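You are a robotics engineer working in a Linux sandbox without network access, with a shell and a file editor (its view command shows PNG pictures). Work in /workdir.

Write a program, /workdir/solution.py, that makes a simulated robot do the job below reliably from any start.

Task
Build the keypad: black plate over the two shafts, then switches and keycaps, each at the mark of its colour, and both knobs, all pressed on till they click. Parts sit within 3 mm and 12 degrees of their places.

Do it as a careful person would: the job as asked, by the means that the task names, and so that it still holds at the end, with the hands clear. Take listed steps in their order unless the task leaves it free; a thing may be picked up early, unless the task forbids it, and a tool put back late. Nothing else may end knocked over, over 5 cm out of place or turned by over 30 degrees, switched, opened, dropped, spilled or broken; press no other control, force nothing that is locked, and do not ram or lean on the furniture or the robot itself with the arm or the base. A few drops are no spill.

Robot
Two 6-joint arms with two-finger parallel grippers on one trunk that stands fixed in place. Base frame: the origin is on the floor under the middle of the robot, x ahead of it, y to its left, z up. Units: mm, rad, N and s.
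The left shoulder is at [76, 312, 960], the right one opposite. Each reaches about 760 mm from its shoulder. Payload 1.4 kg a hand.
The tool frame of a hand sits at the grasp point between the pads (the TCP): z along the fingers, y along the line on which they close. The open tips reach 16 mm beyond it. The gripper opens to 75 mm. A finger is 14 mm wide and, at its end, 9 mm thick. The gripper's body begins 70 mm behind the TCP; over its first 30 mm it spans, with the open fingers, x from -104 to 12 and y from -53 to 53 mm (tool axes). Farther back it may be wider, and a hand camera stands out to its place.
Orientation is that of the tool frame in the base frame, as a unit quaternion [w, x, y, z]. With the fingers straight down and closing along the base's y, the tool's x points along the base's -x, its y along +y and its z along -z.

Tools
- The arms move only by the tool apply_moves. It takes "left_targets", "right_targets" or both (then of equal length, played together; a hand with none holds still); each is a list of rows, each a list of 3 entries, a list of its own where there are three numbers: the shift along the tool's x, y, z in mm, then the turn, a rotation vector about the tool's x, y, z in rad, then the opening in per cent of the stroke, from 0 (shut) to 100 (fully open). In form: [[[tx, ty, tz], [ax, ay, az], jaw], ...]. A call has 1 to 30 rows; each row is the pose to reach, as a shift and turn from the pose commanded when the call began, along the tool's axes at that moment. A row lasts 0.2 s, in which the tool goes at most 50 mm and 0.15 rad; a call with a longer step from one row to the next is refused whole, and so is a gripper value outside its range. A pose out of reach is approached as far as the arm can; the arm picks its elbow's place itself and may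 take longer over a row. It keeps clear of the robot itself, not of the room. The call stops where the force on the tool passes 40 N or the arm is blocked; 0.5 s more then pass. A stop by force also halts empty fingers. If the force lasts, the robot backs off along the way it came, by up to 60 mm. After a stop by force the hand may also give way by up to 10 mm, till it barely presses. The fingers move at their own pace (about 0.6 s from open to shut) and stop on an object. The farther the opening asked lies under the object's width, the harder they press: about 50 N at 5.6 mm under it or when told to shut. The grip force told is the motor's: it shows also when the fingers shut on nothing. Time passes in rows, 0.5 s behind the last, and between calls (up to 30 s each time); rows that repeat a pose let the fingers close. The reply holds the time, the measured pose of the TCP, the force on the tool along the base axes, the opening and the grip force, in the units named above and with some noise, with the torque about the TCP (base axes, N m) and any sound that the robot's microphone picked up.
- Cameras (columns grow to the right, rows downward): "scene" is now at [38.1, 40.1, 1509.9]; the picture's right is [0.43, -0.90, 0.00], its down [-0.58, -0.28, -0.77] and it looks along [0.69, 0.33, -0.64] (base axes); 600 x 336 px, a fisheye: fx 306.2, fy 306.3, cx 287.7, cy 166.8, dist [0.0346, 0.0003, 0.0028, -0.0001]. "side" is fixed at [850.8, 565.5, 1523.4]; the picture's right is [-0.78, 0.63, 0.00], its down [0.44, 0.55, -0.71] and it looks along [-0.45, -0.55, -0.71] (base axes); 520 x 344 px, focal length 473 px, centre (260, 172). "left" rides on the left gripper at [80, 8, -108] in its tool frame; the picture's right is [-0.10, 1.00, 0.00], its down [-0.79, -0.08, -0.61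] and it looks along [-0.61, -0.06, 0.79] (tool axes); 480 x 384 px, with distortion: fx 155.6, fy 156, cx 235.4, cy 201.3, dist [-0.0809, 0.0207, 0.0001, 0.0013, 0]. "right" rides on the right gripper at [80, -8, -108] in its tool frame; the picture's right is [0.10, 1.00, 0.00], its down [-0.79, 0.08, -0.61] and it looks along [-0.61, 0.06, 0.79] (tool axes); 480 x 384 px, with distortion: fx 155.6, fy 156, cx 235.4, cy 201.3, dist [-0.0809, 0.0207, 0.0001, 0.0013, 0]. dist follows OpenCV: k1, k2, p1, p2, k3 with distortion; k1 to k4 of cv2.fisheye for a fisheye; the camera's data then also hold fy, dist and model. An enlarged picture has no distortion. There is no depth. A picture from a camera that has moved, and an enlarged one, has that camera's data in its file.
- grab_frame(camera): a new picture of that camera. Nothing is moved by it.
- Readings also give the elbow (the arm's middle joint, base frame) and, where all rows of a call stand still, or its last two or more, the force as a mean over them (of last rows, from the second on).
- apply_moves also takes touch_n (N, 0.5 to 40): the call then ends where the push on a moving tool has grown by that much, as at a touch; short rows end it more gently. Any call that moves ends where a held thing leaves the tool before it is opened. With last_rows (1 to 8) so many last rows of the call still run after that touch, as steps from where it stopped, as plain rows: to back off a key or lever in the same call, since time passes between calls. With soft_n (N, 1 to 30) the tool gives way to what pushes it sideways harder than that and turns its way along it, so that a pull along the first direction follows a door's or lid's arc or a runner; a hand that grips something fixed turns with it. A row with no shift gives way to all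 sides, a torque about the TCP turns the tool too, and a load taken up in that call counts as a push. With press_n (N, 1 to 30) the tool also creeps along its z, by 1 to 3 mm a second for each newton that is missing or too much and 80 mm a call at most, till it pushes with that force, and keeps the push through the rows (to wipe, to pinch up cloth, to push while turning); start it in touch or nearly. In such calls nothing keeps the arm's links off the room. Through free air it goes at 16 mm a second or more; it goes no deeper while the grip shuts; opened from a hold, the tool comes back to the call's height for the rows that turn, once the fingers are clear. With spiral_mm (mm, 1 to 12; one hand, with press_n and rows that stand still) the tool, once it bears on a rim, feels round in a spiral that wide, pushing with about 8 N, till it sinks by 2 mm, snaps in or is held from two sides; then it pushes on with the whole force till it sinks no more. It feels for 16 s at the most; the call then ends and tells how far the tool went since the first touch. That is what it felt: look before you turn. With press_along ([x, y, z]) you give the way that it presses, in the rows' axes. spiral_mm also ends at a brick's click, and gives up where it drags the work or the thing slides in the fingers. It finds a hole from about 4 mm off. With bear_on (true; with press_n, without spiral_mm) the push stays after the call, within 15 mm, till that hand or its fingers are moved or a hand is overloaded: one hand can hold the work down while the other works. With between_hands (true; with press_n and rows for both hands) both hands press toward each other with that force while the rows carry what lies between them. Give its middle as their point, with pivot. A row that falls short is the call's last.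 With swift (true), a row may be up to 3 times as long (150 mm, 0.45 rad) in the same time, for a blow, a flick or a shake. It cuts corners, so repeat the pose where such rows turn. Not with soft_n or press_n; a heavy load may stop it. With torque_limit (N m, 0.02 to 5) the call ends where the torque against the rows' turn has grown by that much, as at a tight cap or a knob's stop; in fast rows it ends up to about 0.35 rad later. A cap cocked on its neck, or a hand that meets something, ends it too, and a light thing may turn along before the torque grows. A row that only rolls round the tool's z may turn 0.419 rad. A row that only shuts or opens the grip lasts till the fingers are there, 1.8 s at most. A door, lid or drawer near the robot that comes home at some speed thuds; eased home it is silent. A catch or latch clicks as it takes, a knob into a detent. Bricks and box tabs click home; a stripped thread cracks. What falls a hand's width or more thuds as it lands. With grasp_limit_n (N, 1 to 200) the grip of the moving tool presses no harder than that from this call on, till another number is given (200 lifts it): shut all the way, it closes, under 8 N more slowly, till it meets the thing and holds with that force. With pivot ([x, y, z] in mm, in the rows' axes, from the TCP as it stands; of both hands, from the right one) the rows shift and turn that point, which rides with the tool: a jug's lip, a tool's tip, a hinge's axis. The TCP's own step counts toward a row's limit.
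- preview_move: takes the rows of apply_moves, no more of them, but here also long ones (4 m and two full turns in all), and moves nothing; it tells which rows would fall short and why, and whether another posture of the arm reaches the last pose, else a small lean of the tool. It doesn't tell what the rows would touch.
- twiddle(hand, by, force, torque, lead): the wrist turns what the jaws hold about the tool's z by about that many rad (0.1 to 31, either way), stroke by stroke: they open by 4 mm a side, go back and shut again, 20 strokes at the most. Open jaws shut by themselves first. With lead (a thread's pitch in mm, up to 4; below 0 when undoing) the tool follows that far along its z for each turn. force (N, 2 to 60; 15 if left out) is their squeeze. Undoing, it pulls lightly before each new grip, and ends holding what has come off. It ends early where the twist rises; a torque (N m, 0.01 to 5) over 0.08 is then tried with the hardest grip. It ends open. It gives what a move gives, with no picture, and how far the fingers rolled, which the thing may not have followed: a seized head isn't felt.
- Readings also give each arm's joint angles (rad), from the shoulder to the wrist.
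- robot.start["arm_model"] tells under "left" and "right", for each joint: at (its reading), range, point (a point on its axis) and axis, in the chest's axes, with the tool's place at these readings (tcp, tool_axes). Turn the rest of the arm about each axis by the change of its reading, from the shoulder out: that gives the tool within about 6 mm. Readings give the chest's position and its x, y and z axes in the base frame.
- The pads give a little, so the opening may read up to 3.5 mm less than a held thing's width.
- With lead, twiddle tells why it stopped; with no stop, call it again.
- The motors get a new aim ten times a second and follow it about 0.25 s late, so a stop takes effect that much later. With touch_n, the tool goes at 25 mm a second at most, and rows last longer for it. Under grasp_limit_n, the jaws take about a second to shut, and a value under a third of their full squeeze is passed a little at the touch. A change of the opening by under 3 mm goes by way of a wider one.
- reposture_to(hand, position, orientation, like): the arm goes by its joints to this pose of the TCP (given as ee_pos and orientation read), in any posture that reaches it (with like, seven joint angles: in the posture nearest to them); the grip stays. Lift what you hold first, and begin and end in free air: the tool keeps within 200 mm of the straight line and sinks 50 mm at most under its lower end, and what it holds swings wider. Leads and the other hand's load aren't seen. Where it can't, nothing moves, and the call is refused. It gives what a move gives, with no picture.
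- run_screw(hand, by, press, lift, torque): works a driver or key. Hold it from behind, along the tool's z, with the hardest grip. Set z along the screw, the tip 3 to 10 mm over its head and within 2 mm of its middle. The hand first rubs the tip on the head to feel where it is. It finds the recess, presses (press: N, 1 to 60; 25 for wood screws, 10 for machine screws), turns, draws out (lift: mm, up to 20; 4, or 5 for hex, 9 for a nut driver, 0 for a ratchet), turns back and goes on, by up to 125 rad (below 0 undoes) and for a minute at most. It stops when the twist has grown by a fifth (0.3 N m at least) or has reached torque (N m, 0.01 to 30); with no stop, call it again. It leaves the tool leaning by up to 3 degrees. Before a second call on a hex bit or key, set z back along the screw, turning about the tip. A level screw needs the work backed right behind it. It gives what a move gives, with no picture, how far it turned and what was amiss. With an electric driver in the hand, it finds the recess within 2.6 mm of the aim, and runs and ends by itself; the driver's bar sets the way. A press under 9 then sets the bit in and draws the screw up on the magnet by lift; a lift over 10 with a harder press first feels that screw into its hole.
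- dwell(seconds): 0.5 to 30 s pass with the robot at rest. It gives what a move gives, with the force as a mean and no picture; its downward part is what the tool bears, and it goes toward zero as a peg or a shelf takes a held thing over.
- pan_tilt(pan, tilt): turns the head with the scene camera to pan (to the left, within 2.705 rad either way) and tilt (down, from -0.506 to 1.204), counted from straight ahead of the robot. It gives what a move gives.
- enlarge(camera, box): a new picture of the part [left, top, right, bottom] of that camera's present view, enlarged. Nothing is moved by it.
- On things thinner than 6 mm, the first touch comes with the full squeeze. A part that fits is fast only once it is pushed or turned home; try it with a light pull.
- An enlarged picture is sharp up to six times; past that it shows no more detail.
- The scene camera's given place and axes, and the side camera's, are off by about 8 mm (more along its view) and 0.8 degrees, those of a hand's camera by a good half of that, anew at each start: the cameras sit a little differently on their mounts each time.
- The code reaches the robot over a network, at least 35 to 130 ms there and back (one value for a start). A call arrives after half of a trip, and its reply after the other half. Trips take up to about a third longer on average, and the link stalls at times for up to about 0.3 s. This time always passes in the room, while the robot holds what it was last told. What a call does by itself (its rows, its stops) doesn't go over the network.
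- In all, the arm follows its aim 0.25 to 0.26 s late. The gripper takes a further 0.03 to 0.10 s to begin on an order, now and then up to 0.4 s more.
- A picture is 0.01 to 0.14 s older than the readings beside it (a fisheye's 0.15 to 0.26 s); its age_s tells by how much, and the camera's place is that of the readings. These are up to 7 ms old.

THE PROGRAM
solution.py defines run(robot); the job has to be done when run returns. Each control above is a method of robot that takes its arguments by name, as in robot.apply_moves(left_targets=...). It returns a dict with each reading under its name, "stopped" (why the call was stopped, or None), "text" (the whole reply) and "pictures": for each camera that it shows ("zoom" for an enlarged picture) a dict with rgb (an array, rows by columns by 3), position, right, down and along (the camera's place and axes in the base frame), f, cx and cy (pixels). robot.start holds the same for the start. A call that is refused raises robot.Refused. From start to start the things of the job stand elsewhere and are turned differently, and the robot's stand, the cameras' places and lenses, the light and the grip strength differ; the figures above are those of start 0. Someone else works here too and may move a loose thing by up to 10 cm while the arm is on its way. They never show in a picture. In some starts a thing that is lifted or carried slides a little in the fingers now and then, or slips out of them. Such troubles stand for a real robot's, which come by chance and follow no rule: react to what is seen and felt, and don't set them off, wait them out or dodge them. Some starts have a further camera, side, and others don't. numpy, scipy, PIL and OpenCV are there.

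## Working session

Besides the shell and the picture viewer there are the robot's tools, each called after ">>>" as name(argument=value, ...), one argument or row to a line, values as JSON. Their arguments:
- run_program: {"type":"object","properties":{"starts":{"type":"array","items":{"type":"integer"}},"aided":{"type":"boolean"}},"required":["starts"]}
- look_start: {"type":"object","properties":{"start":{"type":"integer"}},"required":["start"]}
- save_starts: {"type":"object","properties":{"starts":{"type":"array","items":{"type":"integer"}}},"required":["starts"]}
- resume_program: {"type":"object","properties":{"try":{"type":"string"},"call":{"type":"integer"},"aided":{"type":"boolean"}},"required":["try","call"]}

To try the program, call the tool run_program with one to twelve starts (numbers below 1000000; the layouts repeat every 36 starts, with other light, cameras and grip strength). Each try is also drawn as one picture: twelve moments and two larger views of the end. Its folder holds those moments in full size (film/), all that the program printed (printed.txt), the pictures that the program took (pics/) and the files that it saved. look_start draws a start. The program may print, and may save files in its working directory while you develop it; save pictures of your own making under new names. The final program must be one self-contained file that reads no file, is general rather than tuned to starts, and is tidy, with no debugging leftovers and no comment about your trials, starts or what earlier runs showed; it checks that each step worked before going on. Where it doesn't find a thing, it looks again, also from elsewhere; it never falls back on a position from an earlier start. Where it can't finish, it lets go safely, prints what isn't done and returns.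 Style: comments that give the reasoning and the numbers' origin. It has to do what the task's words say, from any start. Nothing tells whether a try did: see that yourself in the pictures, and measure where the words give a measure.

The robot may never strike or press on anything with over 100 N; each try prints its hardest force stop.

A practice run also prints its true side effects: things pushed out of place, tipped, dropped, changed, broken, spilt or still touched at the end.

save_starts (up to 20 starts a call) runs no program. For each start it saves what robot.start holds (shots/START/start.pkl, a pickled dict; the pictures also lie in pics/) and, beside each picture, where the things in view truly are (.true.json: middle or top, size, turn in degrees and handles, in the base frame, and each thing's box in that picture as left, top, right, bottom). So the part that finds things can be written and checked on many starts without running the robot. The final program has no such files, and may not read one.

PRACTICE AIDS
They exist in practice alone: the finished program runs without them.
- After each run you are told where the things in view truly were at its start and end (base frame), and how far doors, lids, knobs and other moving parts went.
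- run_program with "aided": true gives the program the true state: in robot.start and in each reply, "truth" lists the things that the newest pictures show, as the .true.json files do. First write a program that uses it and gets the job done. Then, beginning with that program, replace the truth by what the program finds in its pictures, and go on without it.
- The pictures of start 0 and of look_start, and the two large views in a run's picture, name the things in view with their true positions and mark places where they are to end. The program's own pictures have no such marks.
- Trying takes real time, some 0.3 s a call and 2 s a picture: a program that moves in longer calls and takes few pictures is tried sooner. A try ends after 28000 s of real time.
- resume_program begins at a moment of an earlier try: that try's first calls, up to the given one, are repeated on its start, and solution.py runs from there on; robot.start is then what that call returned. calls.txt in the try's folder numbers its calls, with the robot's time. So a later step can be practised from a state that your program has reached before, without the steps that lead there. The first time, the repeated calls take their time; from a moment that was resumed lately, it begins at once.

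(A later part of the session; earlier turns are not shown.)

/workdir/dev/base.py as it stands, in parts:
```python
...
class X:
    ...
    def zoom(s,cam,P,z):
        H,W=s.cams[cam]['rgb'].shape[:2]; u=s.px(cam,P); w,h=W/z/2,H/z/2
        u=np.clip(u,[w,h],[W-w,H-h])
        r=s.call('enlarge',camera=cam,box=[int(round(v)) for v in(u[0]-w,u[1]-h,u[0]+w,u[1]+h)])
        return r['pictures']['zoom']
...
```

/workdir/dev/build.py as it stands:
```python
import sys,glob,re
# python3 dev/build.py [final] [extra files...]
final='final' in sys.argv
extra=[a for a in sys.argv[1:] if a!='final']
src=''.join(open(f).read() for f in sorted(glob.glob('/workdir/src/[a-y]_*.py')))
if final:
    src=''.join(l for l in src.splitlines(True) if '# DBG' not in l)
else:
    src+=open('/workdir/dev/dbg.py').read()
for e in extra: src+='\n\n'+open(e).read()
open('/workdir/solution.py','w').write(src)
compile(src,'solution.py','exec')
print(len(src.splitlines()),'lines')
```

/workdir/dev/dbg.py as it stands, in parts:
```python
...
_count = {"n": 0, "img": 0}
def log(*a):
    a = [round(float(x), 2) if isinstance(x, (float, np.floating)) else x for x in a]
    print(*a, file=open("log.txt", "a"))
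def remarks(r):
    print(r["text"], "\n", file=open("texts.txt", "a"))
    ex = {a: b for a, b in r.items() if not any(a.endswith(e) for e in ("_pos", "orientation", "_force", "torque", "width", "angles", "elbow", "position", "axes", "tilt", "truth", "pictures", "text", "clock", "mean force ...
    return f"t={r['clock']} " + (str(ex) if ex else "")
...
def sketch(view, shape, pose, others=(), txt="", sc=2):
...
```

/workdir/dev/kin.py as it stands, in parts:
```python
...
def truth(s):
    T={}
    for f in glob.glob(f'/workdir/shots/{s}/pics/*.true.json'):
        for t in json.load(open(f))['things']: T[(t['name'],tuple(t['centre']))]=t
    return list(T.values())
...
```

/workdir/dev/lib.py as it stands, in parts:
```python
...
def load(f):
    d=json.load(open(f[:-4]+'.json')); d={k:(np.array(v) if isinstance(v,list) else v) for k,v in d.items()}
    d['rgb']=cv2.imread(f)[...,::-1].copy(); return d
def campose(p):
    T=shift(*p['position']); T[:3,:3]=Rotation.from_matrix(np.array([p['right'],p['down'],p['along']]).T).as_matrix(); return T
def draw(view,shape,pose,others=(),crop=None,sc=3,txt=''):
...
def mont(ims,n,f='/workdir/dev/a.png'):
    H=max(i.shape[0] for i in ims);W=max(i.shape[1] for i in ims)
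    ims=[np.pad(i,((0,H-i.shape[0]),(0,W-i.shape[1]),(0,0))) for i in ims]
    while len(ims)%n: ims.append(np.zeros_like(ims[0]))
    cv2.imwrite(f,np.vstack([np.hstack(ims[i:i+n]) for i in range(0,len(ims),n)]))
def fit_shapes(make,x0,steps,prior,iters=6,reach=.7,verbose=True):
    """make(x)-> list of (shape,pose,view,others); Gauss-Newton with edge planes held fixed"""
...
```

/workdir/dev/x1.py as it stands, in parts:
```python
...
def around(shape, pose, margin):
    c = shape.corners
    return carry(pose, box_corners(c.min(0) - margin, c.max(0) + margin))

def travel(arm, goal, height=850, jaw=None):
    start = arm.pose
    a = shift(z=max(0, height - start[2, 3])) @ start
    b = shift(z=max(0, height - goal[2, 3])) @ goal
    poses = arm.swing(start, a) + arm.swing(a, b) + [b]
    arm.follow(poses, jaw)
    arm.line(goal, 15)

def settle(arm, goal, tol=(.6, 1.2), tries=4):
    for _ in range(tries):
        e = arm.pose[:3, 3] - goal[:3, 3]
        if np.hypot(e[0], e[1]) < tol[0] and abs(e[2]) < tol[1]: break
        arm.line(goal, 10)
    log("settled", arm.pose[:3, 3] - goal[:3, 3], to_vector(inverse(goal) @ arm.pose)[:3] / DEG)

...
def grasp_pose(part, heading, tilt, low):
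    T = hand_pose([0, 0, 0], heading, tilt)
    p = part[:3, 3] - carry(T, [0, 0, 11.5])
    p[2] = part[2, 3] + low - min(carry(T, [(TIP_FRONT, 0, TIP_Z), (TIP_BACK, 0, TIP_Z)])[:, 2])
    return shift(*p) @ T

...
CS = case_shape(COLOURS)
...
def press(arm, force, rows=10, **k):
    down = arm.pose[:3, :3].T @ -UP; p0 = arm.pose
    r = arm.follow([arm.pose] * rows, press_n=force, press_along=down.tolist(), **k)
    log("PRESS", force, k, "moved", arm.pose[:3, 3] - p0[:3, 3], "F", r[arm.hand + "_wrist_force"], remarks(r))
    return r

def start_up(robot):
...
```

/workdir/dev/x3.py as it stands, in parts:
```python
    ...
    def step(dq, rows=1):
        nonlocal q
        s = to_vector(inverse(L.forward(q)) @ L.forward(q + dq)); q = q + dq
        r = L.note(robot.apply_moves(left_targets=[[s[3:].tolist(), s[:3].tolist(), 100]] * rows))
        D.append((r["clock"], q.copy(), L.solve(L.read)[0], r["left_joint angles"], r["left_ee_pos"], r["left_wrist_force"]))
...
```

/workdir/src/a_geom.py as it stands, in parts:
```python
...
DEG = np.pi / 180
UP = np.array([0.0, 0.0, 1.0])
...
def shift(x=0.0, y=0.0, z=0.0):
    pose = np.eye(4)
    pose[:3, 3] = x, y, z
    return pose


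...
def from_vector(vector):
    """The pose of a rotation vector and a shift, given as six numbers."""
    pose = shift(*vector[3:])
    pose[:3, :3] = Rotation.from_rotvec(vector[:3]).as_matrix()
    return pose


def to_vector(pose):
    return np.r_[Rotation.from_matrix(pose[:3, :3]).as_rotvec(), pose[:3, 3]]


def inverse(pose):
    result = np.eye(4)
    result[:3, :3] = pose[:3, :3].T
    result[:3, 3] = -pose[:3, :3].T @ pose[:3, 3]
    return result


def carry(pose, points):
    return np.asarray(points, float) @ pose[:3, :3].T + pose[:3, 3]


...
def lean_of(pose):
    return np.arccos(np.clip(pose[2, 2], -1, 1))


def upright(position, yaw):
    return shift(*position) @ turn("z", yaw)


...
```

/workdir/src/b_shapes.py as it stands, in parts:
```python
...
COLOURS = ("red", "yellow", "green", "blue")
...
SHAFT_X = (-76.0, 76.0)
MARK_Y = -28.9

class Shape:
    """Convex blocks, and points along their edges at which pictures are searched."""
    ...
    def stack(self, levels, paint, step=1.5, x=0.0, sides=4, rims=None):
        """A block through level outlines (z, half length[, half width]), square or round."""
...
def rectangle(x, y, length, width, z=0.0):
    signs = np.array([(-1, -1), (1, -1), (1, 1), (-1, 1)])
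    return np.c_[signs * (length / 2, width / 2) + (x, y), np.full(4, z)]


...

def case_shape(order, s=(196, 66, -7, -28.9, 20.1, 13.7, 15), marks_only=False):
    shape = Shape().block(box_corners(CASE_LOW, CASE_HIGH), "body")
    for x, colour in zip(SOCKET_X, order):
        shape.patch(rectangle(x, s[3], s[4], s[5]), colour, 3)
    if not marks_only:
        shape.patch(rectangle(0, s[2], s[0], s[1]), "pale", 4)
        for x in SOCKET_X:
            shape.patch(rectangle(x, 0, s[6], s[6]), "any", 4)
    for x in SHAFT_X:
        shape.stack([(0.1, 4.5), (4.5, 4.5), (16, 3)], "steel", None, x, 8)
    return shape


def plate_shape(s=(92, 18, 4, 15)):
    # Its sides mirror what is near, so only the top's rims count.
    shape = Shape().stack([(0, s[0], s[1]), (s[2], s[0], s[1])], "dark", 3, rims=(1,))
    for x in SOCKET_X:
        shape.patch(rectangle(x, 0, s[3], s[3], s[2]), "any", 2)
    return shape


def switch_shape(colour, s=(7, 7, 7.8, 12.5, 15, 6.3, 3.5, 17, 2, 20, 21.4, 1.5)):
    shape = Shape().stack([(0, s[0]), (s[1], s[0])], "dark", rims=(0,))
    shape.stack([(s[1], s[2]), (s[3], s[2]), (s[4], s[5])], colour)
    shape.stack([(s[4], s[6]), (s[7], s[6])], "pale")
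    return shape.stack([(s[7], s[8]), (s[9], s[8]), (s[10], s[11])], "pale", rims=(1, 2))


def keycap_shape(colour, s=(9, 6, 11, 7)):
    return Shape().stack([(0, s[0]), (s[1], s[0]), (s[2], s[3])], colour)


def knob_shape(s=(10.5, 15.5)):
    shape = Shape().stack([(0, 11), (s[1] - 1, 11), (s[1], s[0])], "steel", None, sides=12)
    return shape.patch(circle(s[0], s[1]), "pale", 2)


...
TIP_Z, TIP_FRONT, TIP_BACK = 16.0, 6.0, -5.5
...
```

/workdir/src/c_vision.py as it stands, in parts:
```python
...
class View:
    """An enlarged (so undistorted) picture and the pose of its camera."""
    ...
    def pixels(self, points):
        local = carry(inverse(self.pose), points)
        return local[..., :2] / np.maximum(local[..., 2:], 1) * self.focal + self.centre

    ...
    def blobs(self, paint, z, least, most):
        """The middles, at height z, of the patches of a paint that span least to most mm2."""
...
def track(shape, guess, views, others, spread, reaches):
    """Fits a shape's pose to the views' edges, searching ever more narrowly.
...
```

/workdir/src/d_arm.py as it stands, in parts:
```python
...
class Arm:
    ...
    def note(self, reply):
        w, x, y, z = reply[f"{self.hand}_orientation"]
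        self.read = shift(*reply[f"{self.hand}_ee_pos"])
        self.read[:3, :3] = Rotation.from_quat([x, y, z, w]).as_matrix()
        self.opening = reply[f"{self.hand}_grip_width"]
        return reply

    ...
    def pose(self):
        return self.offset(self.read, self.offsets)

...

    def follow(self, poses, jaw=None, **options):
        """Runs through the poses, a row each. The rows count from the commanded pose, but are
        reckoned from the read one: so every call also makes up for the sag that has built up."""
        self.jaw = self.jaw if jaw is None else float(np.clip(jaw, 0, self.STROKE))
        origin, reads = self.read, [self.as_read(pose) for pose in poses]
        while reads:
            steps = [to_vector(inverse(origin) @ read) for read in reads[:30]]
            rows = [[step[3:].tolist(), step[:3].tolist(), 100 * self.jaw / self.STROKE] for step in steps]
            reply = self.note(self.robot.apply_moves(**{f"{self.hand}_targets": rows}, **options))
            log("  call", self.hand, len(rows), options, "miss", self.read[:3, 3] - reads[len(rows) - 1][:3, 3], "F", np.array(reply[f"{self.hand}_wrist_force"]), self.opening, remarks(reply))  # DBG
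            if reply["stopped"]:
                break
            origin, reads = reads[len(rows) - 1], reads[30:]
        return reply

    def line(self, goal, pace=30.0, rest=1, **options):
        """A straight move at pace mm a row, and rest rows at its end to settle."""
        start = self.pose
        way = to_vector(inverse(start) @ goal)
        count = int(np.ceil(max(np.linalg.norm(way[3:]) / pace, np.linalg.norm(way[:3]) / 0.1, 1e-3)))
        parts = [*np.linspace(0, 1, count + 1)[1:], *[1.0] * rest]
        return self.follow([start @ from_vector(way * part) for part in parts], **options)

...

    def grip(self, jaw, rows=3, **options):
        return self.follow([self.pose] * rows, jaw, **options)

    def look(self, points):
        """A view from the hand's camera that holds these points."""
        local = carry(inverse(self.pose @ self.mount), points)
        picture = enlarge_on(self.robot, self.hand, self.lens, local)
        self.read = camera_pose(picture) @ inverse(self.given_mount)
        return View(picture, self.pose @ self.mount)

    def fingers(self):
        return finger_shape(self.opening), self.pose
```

View /workdir/dev/a.png

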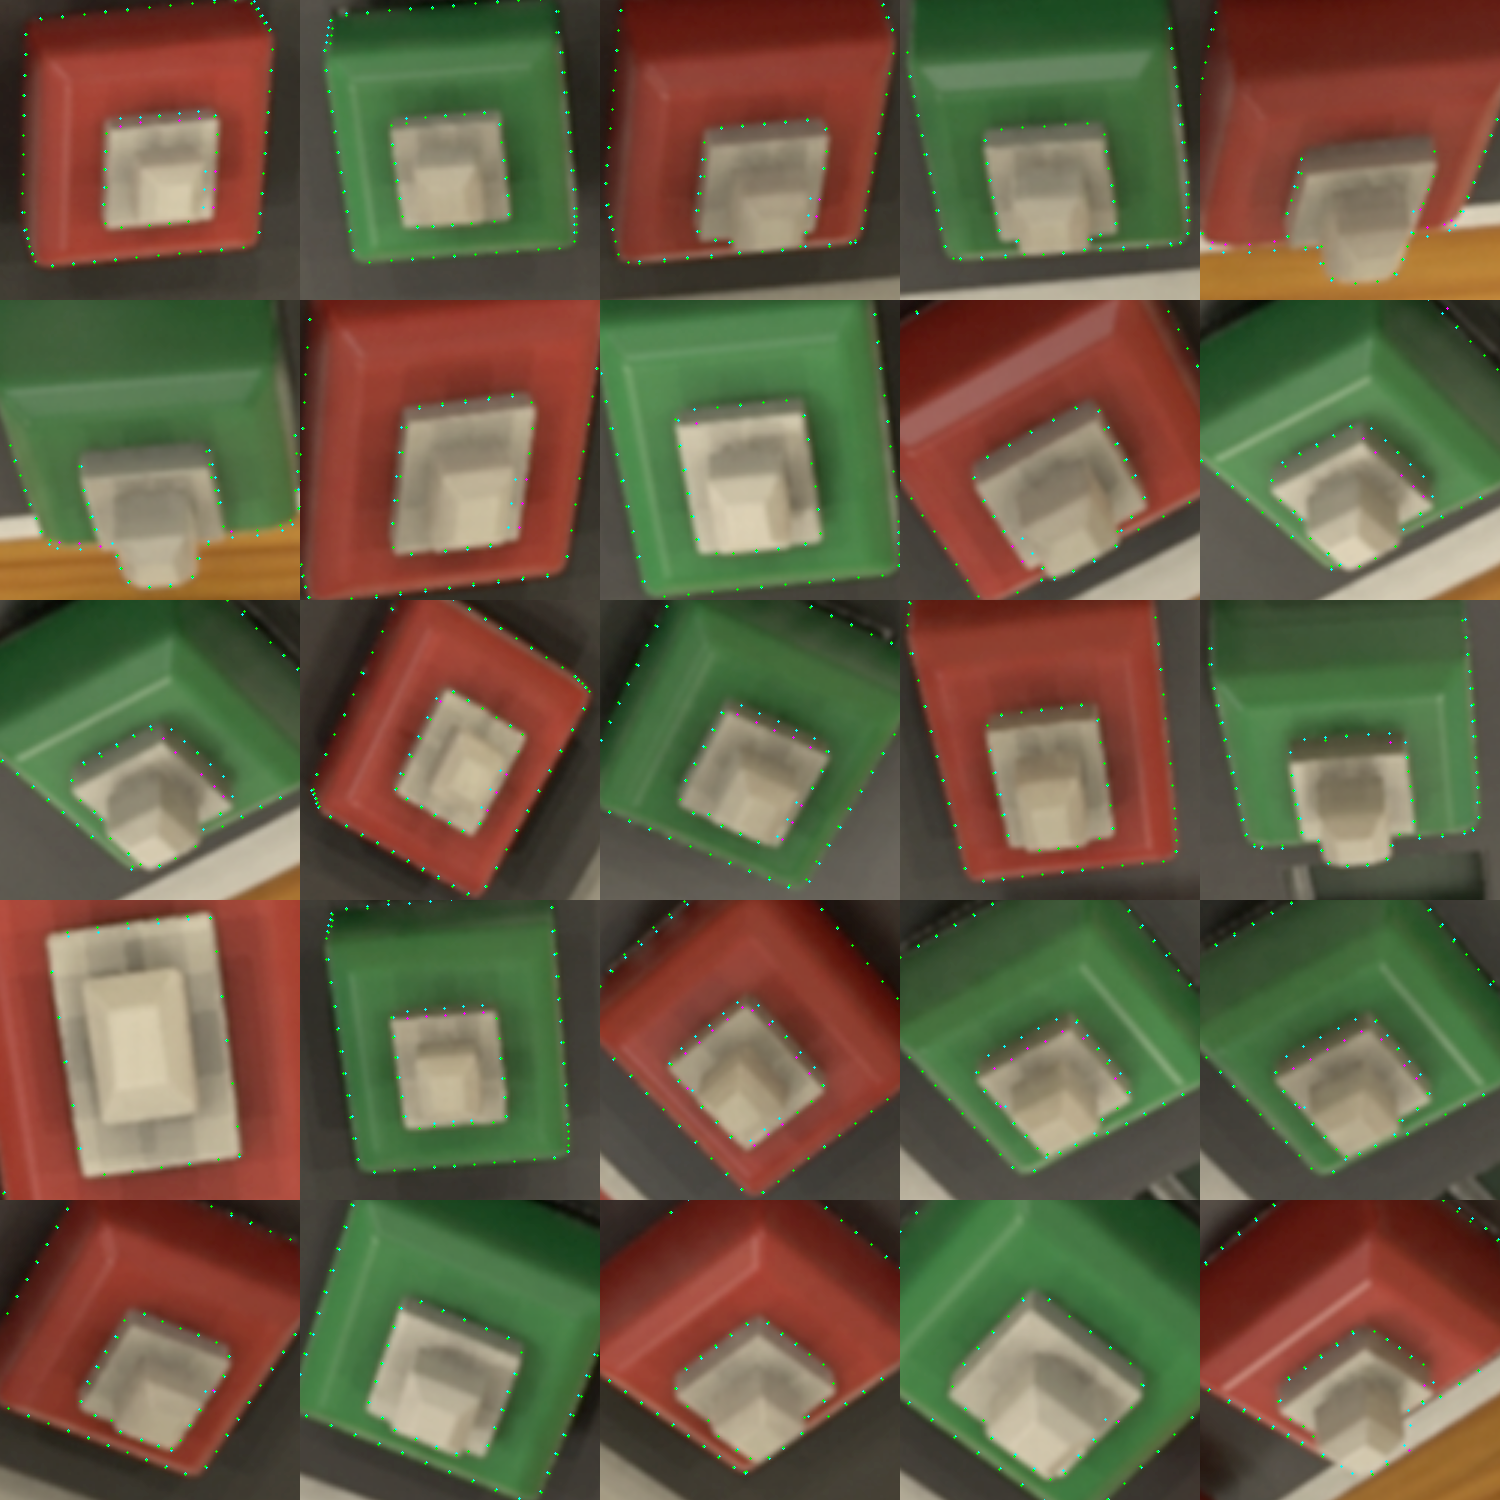

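```bash
cd /workdir && python3 - <<'EOF'
s=open('src/b_shapes.py').read()
s=s.replace('s=(196, 66, -7, -28.9, 20.1, 13.7, 15)','s=(196, 66, -7, -29, 19.9, 13.3, 15)').replace('rectangle(x, s[3], s[4], s[5])','rectangle(x, s[3], s[4], s[5], 0.3)').replace('MARK_Y = -28.9','MARK_Y = -29.0')
s=s.replace('s=(92, 18, 4, 15)','s=(91.85, 17.85, 3.7, 14.8)')
s=s.replace('s=(7, 7, 7.8, 12.5, 15, 6.3, 3.5, 17, 2, 20, 21.4, 1.5)','s=(7, 7, 7.72, 13.8, 15.4, 6.35, 3.55, 17.3, 2.2, 20, 21.25, 1.45)')
s=s.replace('''    shape = Shape().stack([(0, s[0]), (s[1], s[0])], "dark", rims=(0,))''','''    shape = Shape().stack([(s[12], s[13]), (s[14], s[0]), (s[1], s[0])], "dark", rims=(0, 1))''').replace('21.25, 1.45)','21.25, 1.45, 0, 6.5, 1)')
s=s.replace('''def keycap_shape(colour, s=(9, 6, 11, 7)):
    return Shape().stack([(0, s[0]), (s[1], s[0]), (s[2], s[3])], colour)''','''def keycap_shape(colour, s=(8.92, 6, 11, 7, 8.92)):
    return Shape().stack([(0, s[0]), (s[1], s[4]), (s[2], s[3])], colour)''')
open('src/b_shapes.py','w').write(s)
EOF
cd dev && cat > t13.py <<'EOF'
from lib import *
fs=sorted(glob.glob('../runs/007_start3/pics/*zoom.png'))[:12]; ims=[]; V=[]
for i,f in enumerate(fs):
    p=load(f); v=View(p,campose(p)); sh,paint,z=(switch_shape('yellow'),'yellow',12) if i<5 else (keycap_shape('yellow'),'yellow',6) if i<10 else (knob_shape(),'pale',15.5)
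    b=v.blobs(paint,760+z,100,520)
    b=min(b,key=lambda b:np.linalg.norm(v.pixels(b)-[240,192]))
    T,q=max((track(sh,upright(b-[0,0,z],y),[v],[],[.03,.03,1,10,10,8],(3,2,1,.6)) for y in np.arange(4)*np.pi/8),key=lambda r:r[1])
    print(T[:3,3],lean_of(T)/DEG,q); V.append((v,T))
s=list(switch_shape.__defaults__[0])
def mk(x):
    t=list(s); t[0],t[12],t[13],t[14]=x[:4]; sh=switch_shape('yellow',t)
    return [(sh,T@from_vector(x[4+6*k:10+6*k]),v,[]) for k,(v,T) in enumerate(V[:5])]
x,sd=fit_shapes(mk,np.r_[7,0,6.5,1,np.zeros(30)],np.full(34,1e-4),np.r_[.5,1,1,1,np.tile([.02,.02,.05,4,4,4],5)],8,verbose=False); print(x[:4],sd[:4]); ims+=[draw(v,sh,T,crop=190,sc=2.4) for sh,T,v,o in mk(x)]
print([T[:3,3] for _,T,_,_ in mk(x)])
def mk(x):
    sh=keycap_shape('yellow',x[:5])
    return [(sh,T@from_vector(x[5+6*k:11+6*k]),v,[]) for k,(v,T) in enumerate(V[5:10])]
x,sd=fit_shapes(mk,np.r_[8.92,6,11,7,8.9,np.zeros(30)],np.full(35,1e-4),np.r_[.01,3,.3,1,1,np.tile([.015,.015,.05,4,4,4],5)],12,verbose=False); print(x[:5],sd[:5]); ims+=[draw(v,sh,T,crop=190,sc=2.4) for sh,T,v,o in mk(x)]
print([T[:3,3] for _,T,_,_ in mk(x)])
mont(ims,5)
EOF
python3 t13.py
```

```text
[450.15 198.88 750.9 ] 0.9239997656281241 0.9767441860465116
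[454.35 200.19 755.08] 0.9146947687064381 0.9392538178210699
[448.04 192.75 751.86] 1.3214165728532548 0.9083378595936579
[453.81 194.23 754.15] 1.568629720396959 0.8565634116824907
[449.43 190.97 755.3 ] 0.21730223400251264 0.9084492070104938
[353.47  36.74 753.31] 0.2784073766033732 0.9993969443065873
[357.45  35.38 757.97] 1.7919374541596662 0.9515534262128925
[348.62  34.55 754.51] 0.5293786785470296 0.9508196721311475
[354.13  30.83 755.52] 0.3982449265264269 0.9120929223741234
[348.86  34.87 757.87] 1.8327767159817356 0.9379468975645123
[491.2  -90.63 761.01] 1.689027484615756 1.0
[492.02 -88.86 761.63] 2.375181838764391 0.9340725458832301
[ 6.86 -0.49  5.65  1.58] [0.04 0.23 0.22 0.2 ]
[array([449.84, 198.6 , 751.35]), array([453.99, 199.87, 755.33]), array([447.69, 193.16, 752.29]), array([453.42, 194.11, 754.39]), array([449.39, 191.05, 755.34])]
[ 8.92  6.61 10.8   7.32  8.99] [0.01 0.24 0.14 0.11 0.08]
[array([354.23,  36.67, 751.7 ]), array([358.28,  35.35, 757.34]), array([348.57,  33.49, 753.22]), array([354.54,  30.32, 754.96]), array([348.81,  33.7 , 757.14])]
```

View /workdir/dev/a.png

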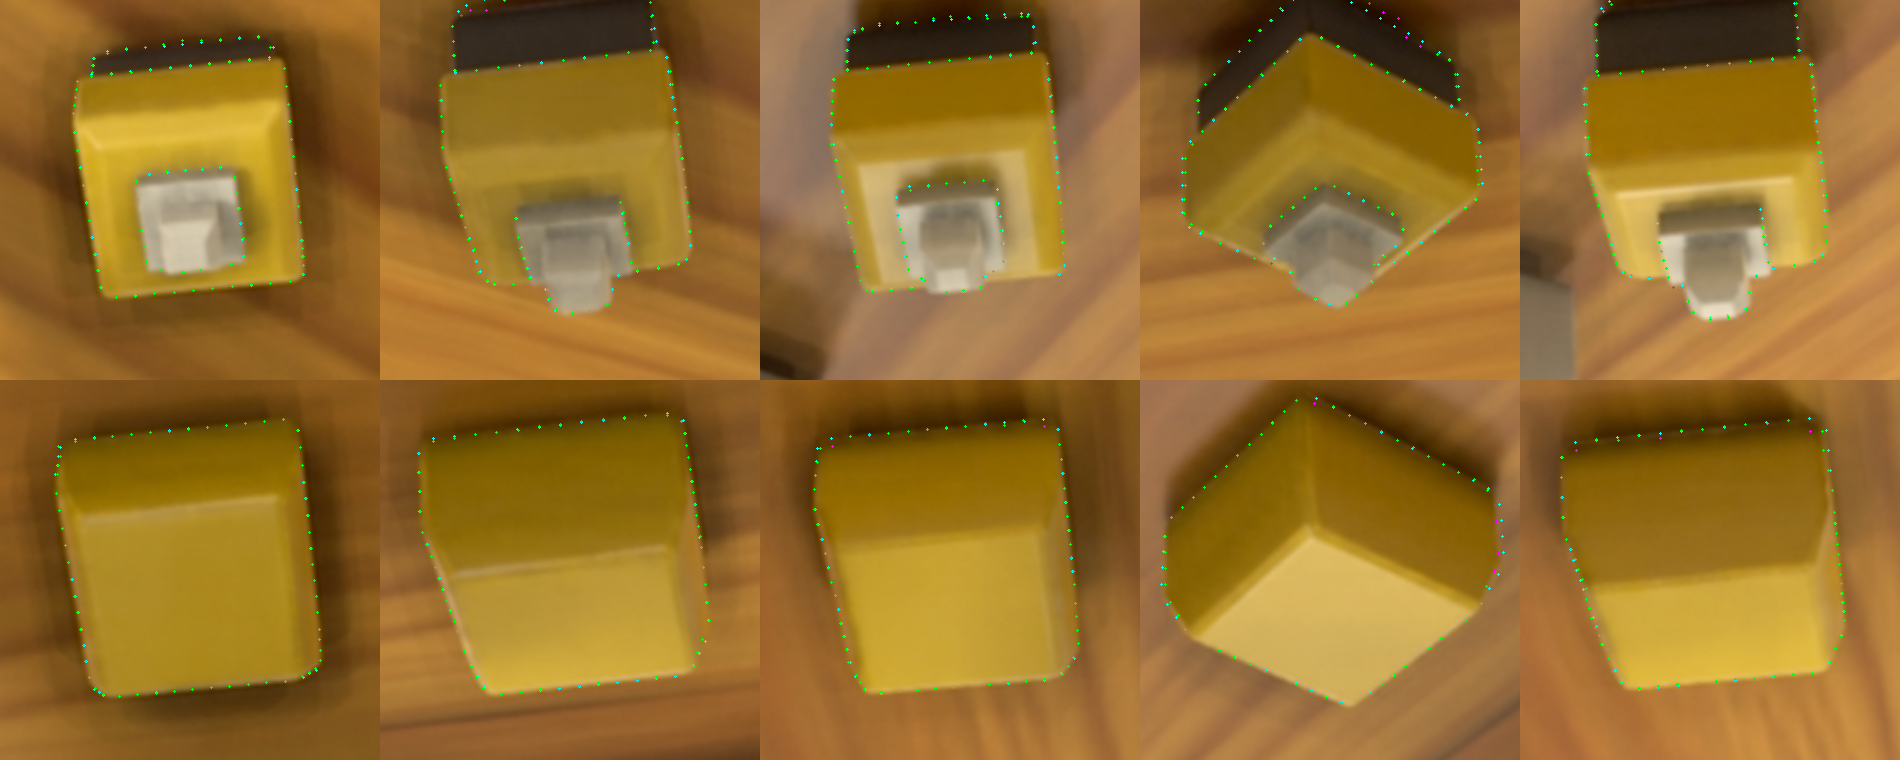

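```bash
cd /workdir && python3 - <<'EOF'
s=open('src/b_shapes.py').read()
s=s.replace('s=(7, 7, 7.72, 13.8, 15.4, 6.35, 3.55, 17.3, 2.2, 20, 21.25, 1.45, 0, 6.5, 1)','s=(6.87, 7, 7.72, 13.8, 15.4, 6.35, 3.55, 17.3, 2.2, 20, 21.25, 1.45, -0.2, 5.8, 1.5)')
s=s.replace('s=(8.92, 6, 11, 7, 8.92)','s=(8.9, 6.6, 10.8, 7.3, 8.92)')
open('src/b_shapes.py','w').write(s)
s=open('src/d_arm.py').read()
s=s.replace('''    def grip(self, jaw, rows=3, **options):
        return self.follow([self.pose] * rows, jaw, **options)
''','''    def stay(self, rows, jaw=None, **options):
        """Rows without any shift: the least one would jolt the joints."""
        self.jaw = self.jaw if jaw is None else float(np.clip(jaw, 0, self.STROKE))
        return self.send([np.zeros(6)] * rows, options)

    def grip(self, jaw, rows=3):
        return self.stay(rows, jaw)
''')
i=s.index('            steps = [to_vector(inverse(origin) @ read)'); j=s.index('            if reply["stopped"]')
s=s[:i]+'''            steps = [to_vector(inverse(origin) @ read) for read in reads[:30]]
            reply = self.send(steps, options)
            log("     miss", self.read[:3, 3] - reads[len(steps) - 1][:3, 3])  # DBG
'''+s[j:]
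s=s.replace('reads[len(rows) - 1], reads[30:]','reads[len(steps) - 1], reads[30:]')
s=s.replace('''    def follow(self''','''    def send(self, steps, options):
        rows = [[step[3:].tolist(), step[:3].tolist(), 100 * self.jaw / self.STROKE] for step in steps]
        reply = self.note(self.robot.apply_moves(**{f"{self.hand}_targets": rows}, **options))
        log("  call", self.hand, len(rows), {k: v for k, v in options.items() if k != "press_along"}, "at", self.pose[:3, 3], "F", np.array(reply[f"{self.hand}_wrist_force"]), self.opening, remarks(reply), end="")  # DBG
        return reply

    def follow(self''')
open('src/d_arm.py','w').write(s)
s=open('dev/dbg.py').read()
s=s.replace('''def log(*a):''','''def log(*a, end="\\n"):
    if not a[0].startswith("     miss") and _count.get("open"): print(file=open("log.txt", "a"))
    _count["open"] = end == ""''').replace('''print(*a, file=open("log.txt", "a"))''','''print(*a, end=end, file=open("log.txt", "a"))''')
open('dev/dbg.py','w').write(s)
s=open('dev/x1.py').read()
s=s.replace('r = arm.follow([arm.pose] * rows, press_n','r = arm.stay(rows, press_n')
open('dev/x1.py','w').write(s)
EOF
cat > dev/x4.py <<'EOF'
def lift(arm, h):
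    G = shift(z=h) @ arm.pose
    for _ in range(4):
        arm.line(shift(z=G[2, 3] - arm.pose[2, 3]) @ arm.pose, 15)
        if arm.pose[2, 3] > G[2, 3] - 6: break
CM = case_shape(COLOURS, marks_only=True)
def see_case(arm, case):
    v = arm.look(around(CS, case, 10)); o = [arm.fingers()]
    T, q = track(CM, case, [v], o, [.02, .02, .03, 6, 6, 4], (10, 6, 3))
    T, q = track(CS, T, [v], o, [.02, .02, .03, 6, 6, 4], (2.5, 1.2, .6)); log("case", q, sketch(v, CS, T, o)); return T
def tips(arm, case, tag):
    T = inverse(case) @ arm.pose
    log("TIPS", tag, carry(T, [(TIP_FRONT, 0, TIP_Z), (TIP_BACK, 0, TIP_Z)]).ravel(), "w", arm.opening)
def run(robot):
    L, case, a = start_up(robot)
    for jaw, t in ((0, -10), (0, 0), (0, 15), (0, 30), (0, 42), (20, 15), (20, 0)):
        P = lambda low: grasp_pose(upright(carry(case, (0, 16, 0)), 0), a, t * DEG, low)
        travel(L, P(15), 830, jaw=jaw); case = see_case(L, case); L.line(P(5), 5)
        press(L, 3, 8); tips(L, see_case(L, case), f"touch jaw {jaw} tilt {t}"); lift(L, 25)
    for t in (20, 0):
        P = lambda low: grasp_pose(upright(carry(case, (14, 1.5 if t else 0, 0)), 0), a, t * DEG, low)
        travel(L, P(15), 830, jaw=0); case = see_case(L, case); L.line(P(8), 5); case = see_case(L, case); settle(L, P(3))
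        press(L, 4, 8); case = see_case(L, case); tips(L, case, f"socket tilt {t}")
        L.look(carry(L.pose, [(0, 0, 16)]))
        r = L.stay(8, 25, grasp_limit_n=8, press_n=4, press_along=(L.pose[:3, :3].T @ -UP).tolist()); tips(L, see_case(L, case), "opened")
        L.look(carry(L.pose, [(0, 0, 16)]))
        L.grip(0); lift(L, 25)
EOF
python3 dev/build.py dev/x1.py dev/x4.py; python3 - <<'EOF'
import sys; sys.path.insert(0,'/workdir/dev')
from kin import *
for s in range(36):
    T=truth(s); c=[t for t in T if t['name']=='keypad case'][0]; p=[t for t in T if t['name']=='black switch plate'][0]
    P=np.array([t['centre'] for t in T if t['name'].split()[-1] in('switch','keycap','knob')])
    print(s,[int(v) for v in c['centre'][:2]],int(c['yaw']),[int(v) for v in p['centre'][:2]],int(p['yaw']),len(P),P.min(0)[:2].astype(int),P.max(0)[:2].astype(int),end=' | ' if s%2==0 else '\n')
EOF
```

```text
746 lines
0 [586, 129] -88 [435, 64] -98 10 [ 439 -179] [605 290] | 1 [470, -64] -131 [448, 55] -129 10 [ 264 -265] [601 175]
2 [310, 396] 103 [188, 405] -89 10 [188 150] [449 610] | 3 [427, 67] -87 [291, 51] -85 10 [ 285 -199] [555 275]
4 [434, 49] -96 [297, 69] -83 10 [ 271 -189] [519 253] | 5 [496, -26] -134 [378, 35] -127 10 [ 267 -241] [585 165]
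6 [510, 69] -82 [393, 59] -107 10 [ 363 -228] [639 232] | 7 [490, 48] -86 [410, 50] -90 10 [ 356 -206] [669 267]
8 [453, -76] -137 [400, -11] -142 10 [ 210 -233] [593 193] | 9 [394, -66] -141 [295, 26] -139 10 [ 196 -291] [551 162]
10 [502, -76] 42 [415, 9] -133 10 [ 299 -287] [682 160] | 11 [503, -99] -141 [355, -67] -146 10 [ 194 -316] [589 130]
12 [485, -55] -144 [399, 23] -129 10 [ 205 -227] [641 202] | 13 [335, 414] -82 [219, 406] -87 10 [156 113] [384 628]
14 [542, -72] -134 [483, 11] -116 10 [ 278 -216] [704 198] | 15 [429, -182] -137 [366, -105] -143 10 [ 230 -406] [511  97]
16 [496, -114] -133 [375, -2] -136 10 [ 311 -341] [634  40] | 17 [473, 0] -90 [336, -26] -83 10 [ 334 -210] [540 169]
18 [491, -125] -135 [421, -91] -136 10 [ 302 -439] [639  65] | 19 [534, -37] -129 [449, 36] -129 10 [ 347 -218] [720 160]
20 [523, 50] -90 [373, 53] -95 10 [ 372 -169] [597 256] | 21 [473, 10] -137 [373, 119] -128 10 [ 232 -229] [538 228]
22 [519, 65] -99 [398, 64] -113 10 [ 370 -202] [593 245] | 23 [485, -12] 43 [431, 64] -137 10 [ 255 -202] [707 153]
24 [576, 38] -86 [438, 18] -99 10 [ 407 -260] [662 221] | 25 [527, 52] -79 [407, 93] -93 10 [ 351 -184] [645 256]
26 [515, -64] -138 [420, 7] -132 10 [ 253 -224] [661  97] | 27 [541, 63] -86 [387, 119] -79 10 [ 370 -162] [577 256]
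28 [504, -97] -120 [339, -101] -144 10 [ 264 -323] [644 107] | 29 [434, -152] -140 [419, -35] -129 10 [ 186 -368] [572  88]
30 [419, -71] -134 [375, 1] -136 10 [ 197 -275] [649  85] | 31 [508, -118] -137 [427, -46] -138 10 [ 296 -328] [641  85]
32 [515, -63] 36 [400, 15] -136 10 [ 302 -315] [626 140] | 33 [446, -8] -92 [339, -37] -92 10 [ 314 -300] [538 199]
34 [382, 433] -82 [221, 381] -89 10 [213 125] [458 597] | 35 [374, 209] -86 [249, 192] -89 10 [211 -30] [495 374]
```

>>> run_program(
  starts=[3],
  aided=true,
)

```text
start 3: the program ran to its end; ended at 157 s after 109 calls; force stops 0; side effects: none; picture: runs/013_start3/film.png
truly, at the start (base frame, mm): keypad case middle [427.0, 67.0, 778.0], turned -87.0 degrees; black switch plate middle [291.0, 51.0, 774.0], turned -85.0 degrees; red key switch middle [344.0, 142.0, 771.0], turned 88.0 degrees; yellow key switch middle [445.0, 199.0, 771.0], turned 40.0 degrees; green key switch middle [319.0, 275.0, 771.0], turned 121.0 degrees; blue key switch middle [285.0, 204.0, 771.0], turned 35.0 degrees; red keycap middle [322.0, -87.0, 765.0], turned -130.0 degrees; yellow keycap middle [352.0, 43.0, 765.0], turned -90.0 degrees; green keycap middle [374.0, -137.0, 765.0], turned 15.0 degrees; blue keycap middle [555.0, -138.0, 765.0], turned -58.0 degrees; silver knob middle [492.0, -80.0, 768.0], turned 106.0 degrees; silver knob middle [409.0, -199.0, 768.0], turned 9.0 degrees; plate rest middle [291.0, 51.0, 766.0], turned -85.0 degrees; folded glasses middle [528.0, 70.0, 781.0], turned -86.0 degrees; glasses case middle [580.0, 250.0, 780.0], turned -80.0 degrees; power bank middle [615.0, -30.0, 772.0], turned -90.0 degrees
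truly, at the end (base frame, mm): keypad case middle [427.0, 67.0, 778.0], turned -87.0 degrees; black switch plate middle [291.0, 51.0, 774.0], turned -85.0 degrees; red key switch middle [344.0, 142.0, 771.0], turned 88.0 degrees; yellow key switch middle [445.0, 199.0, 771.0], turned 40.0 degrees; green key switch middle [319.0, 275.0, 771.0], turned 121.0 degrees; blue key switch middle [285.0, 204.0, 771.0], turned 35.0 degrees; red keycap middle [322.0, -87.0, 765.0], turned -130.0 degrees; yellow keycap middle [352.0, 43.0, 765.0], turned -90.0 degrees; green keycap middle [374.0, -137.0, 765.0], turned 15.0 degrees; blue keycap middle [555.0, -138.0, 765.0], turned -58.0 degrees; silver knob middle [492.0, -80.0, 768.0], turned 106.0 degrees; silver knob middle [409.0, -199.0, 768.0], turned 9.0 degrees; folded glasses middle [528.0, 70.0, 781.0], turned -86.0 degrees; plate rest middle [291.0, 51.0, 766.0], turned -85.0 degrees; power bank middle [615.0, -30.0, 772.0], turned -90.0 degrees; glasses case middle [580.0, 250.0, 780.0], turned -80.0 degrees
```

```bash
cd /workdir/runs/013_start3 && grep "^TIPS\|^PRESS\|^mount" log.txt | cut -c1-200
```

```text
mount [-1.02 -1.59  5.33] [ 0.01 -0.01  0.15] 0.87 1
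PRESS 3 {} moved [ 0.37 -0.29 -1.93] F [0.1, 0.0, 3.9] t=46.2 
TIPS touch jaw 0 tilt -10 [-3.26  2.33  6.74 -3.36 13.61  4.51] w 0.0
PRESS 3 {} moved [-0.89  0.29 -6.57] F [1.0, -0.3, 4.5] t=56.6 
TIPS touch jaw 0 tilt 0 [ 0.01 11.2   4.   -0.08 22.7   4.18] w 0.0
PRESS 3 {} moved [ 1.3  -0.41 -2.11] F [-2.1, 0.6, 4.6] t=67.1 
TIPS touch jaw 0 tilt 15 [ 0.64 10.35  3.64  0.55 21.45  6.67] w 0.0
PRESS 3 {} moved [ 4.02 -2.22 -0.66] F [-3.0, 1.1, 4.7] t=77.7 
TIPS touch jaw 0 tilt 30 [ 1.17 14.68  3.01  1.14 24.59  8.85] w 0.0
PRESS 3 {} moved [ 2.54 -2.12 -3.02] F [-1.6, 0.8, 4.0] t=88.4 
TIPS touch jaw 0 tilt 42 [ 1.82 16.67  2.32  1.84 25.1  10.14] w 0.0
PRESS 3 {} moved [ 0.41 -0.3  -3.29] F [0.7, -1.7, 5.1] t=99.6 
TIPS touch jaw 20 tilt 15 [ 0.77 11.71  3.68  0.74 22.8   6.72] w 20.3
PRESS 3 {} moved [ 0.28  0.99 -1.02] F [0.8, -0.3, 3.8] t=110.7 
TIPS touch jaw 20 tilt 0 [-0.19 11.02  4.05 -0.17 22.52  4.11] w 20.1
PRESS 4 {} moved [-0.1 -0.2 -0.7] F [-2.2, -0.2, 4.6] t=126.3 
TIPS socket tilt 20 [12.63 -4.43  2.56 12.68  6.4   6.43] w 0.2
TIPS opened [17.    0.68  3.55 16.99 11.43  7.61] w 25.0
PRESS 4 {} moved [ 0.  -0.1 -0.3] F [0.5, 0.9, 5.3] t=146.0 
TIPS socket tilt 0 [12.94 -4.76  4.08 12.86  6.74  4.16] w 0.0
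TIPS opened [ 8.15 -4.15  4.23  8.09  7.35  4.29] w 24.8
```

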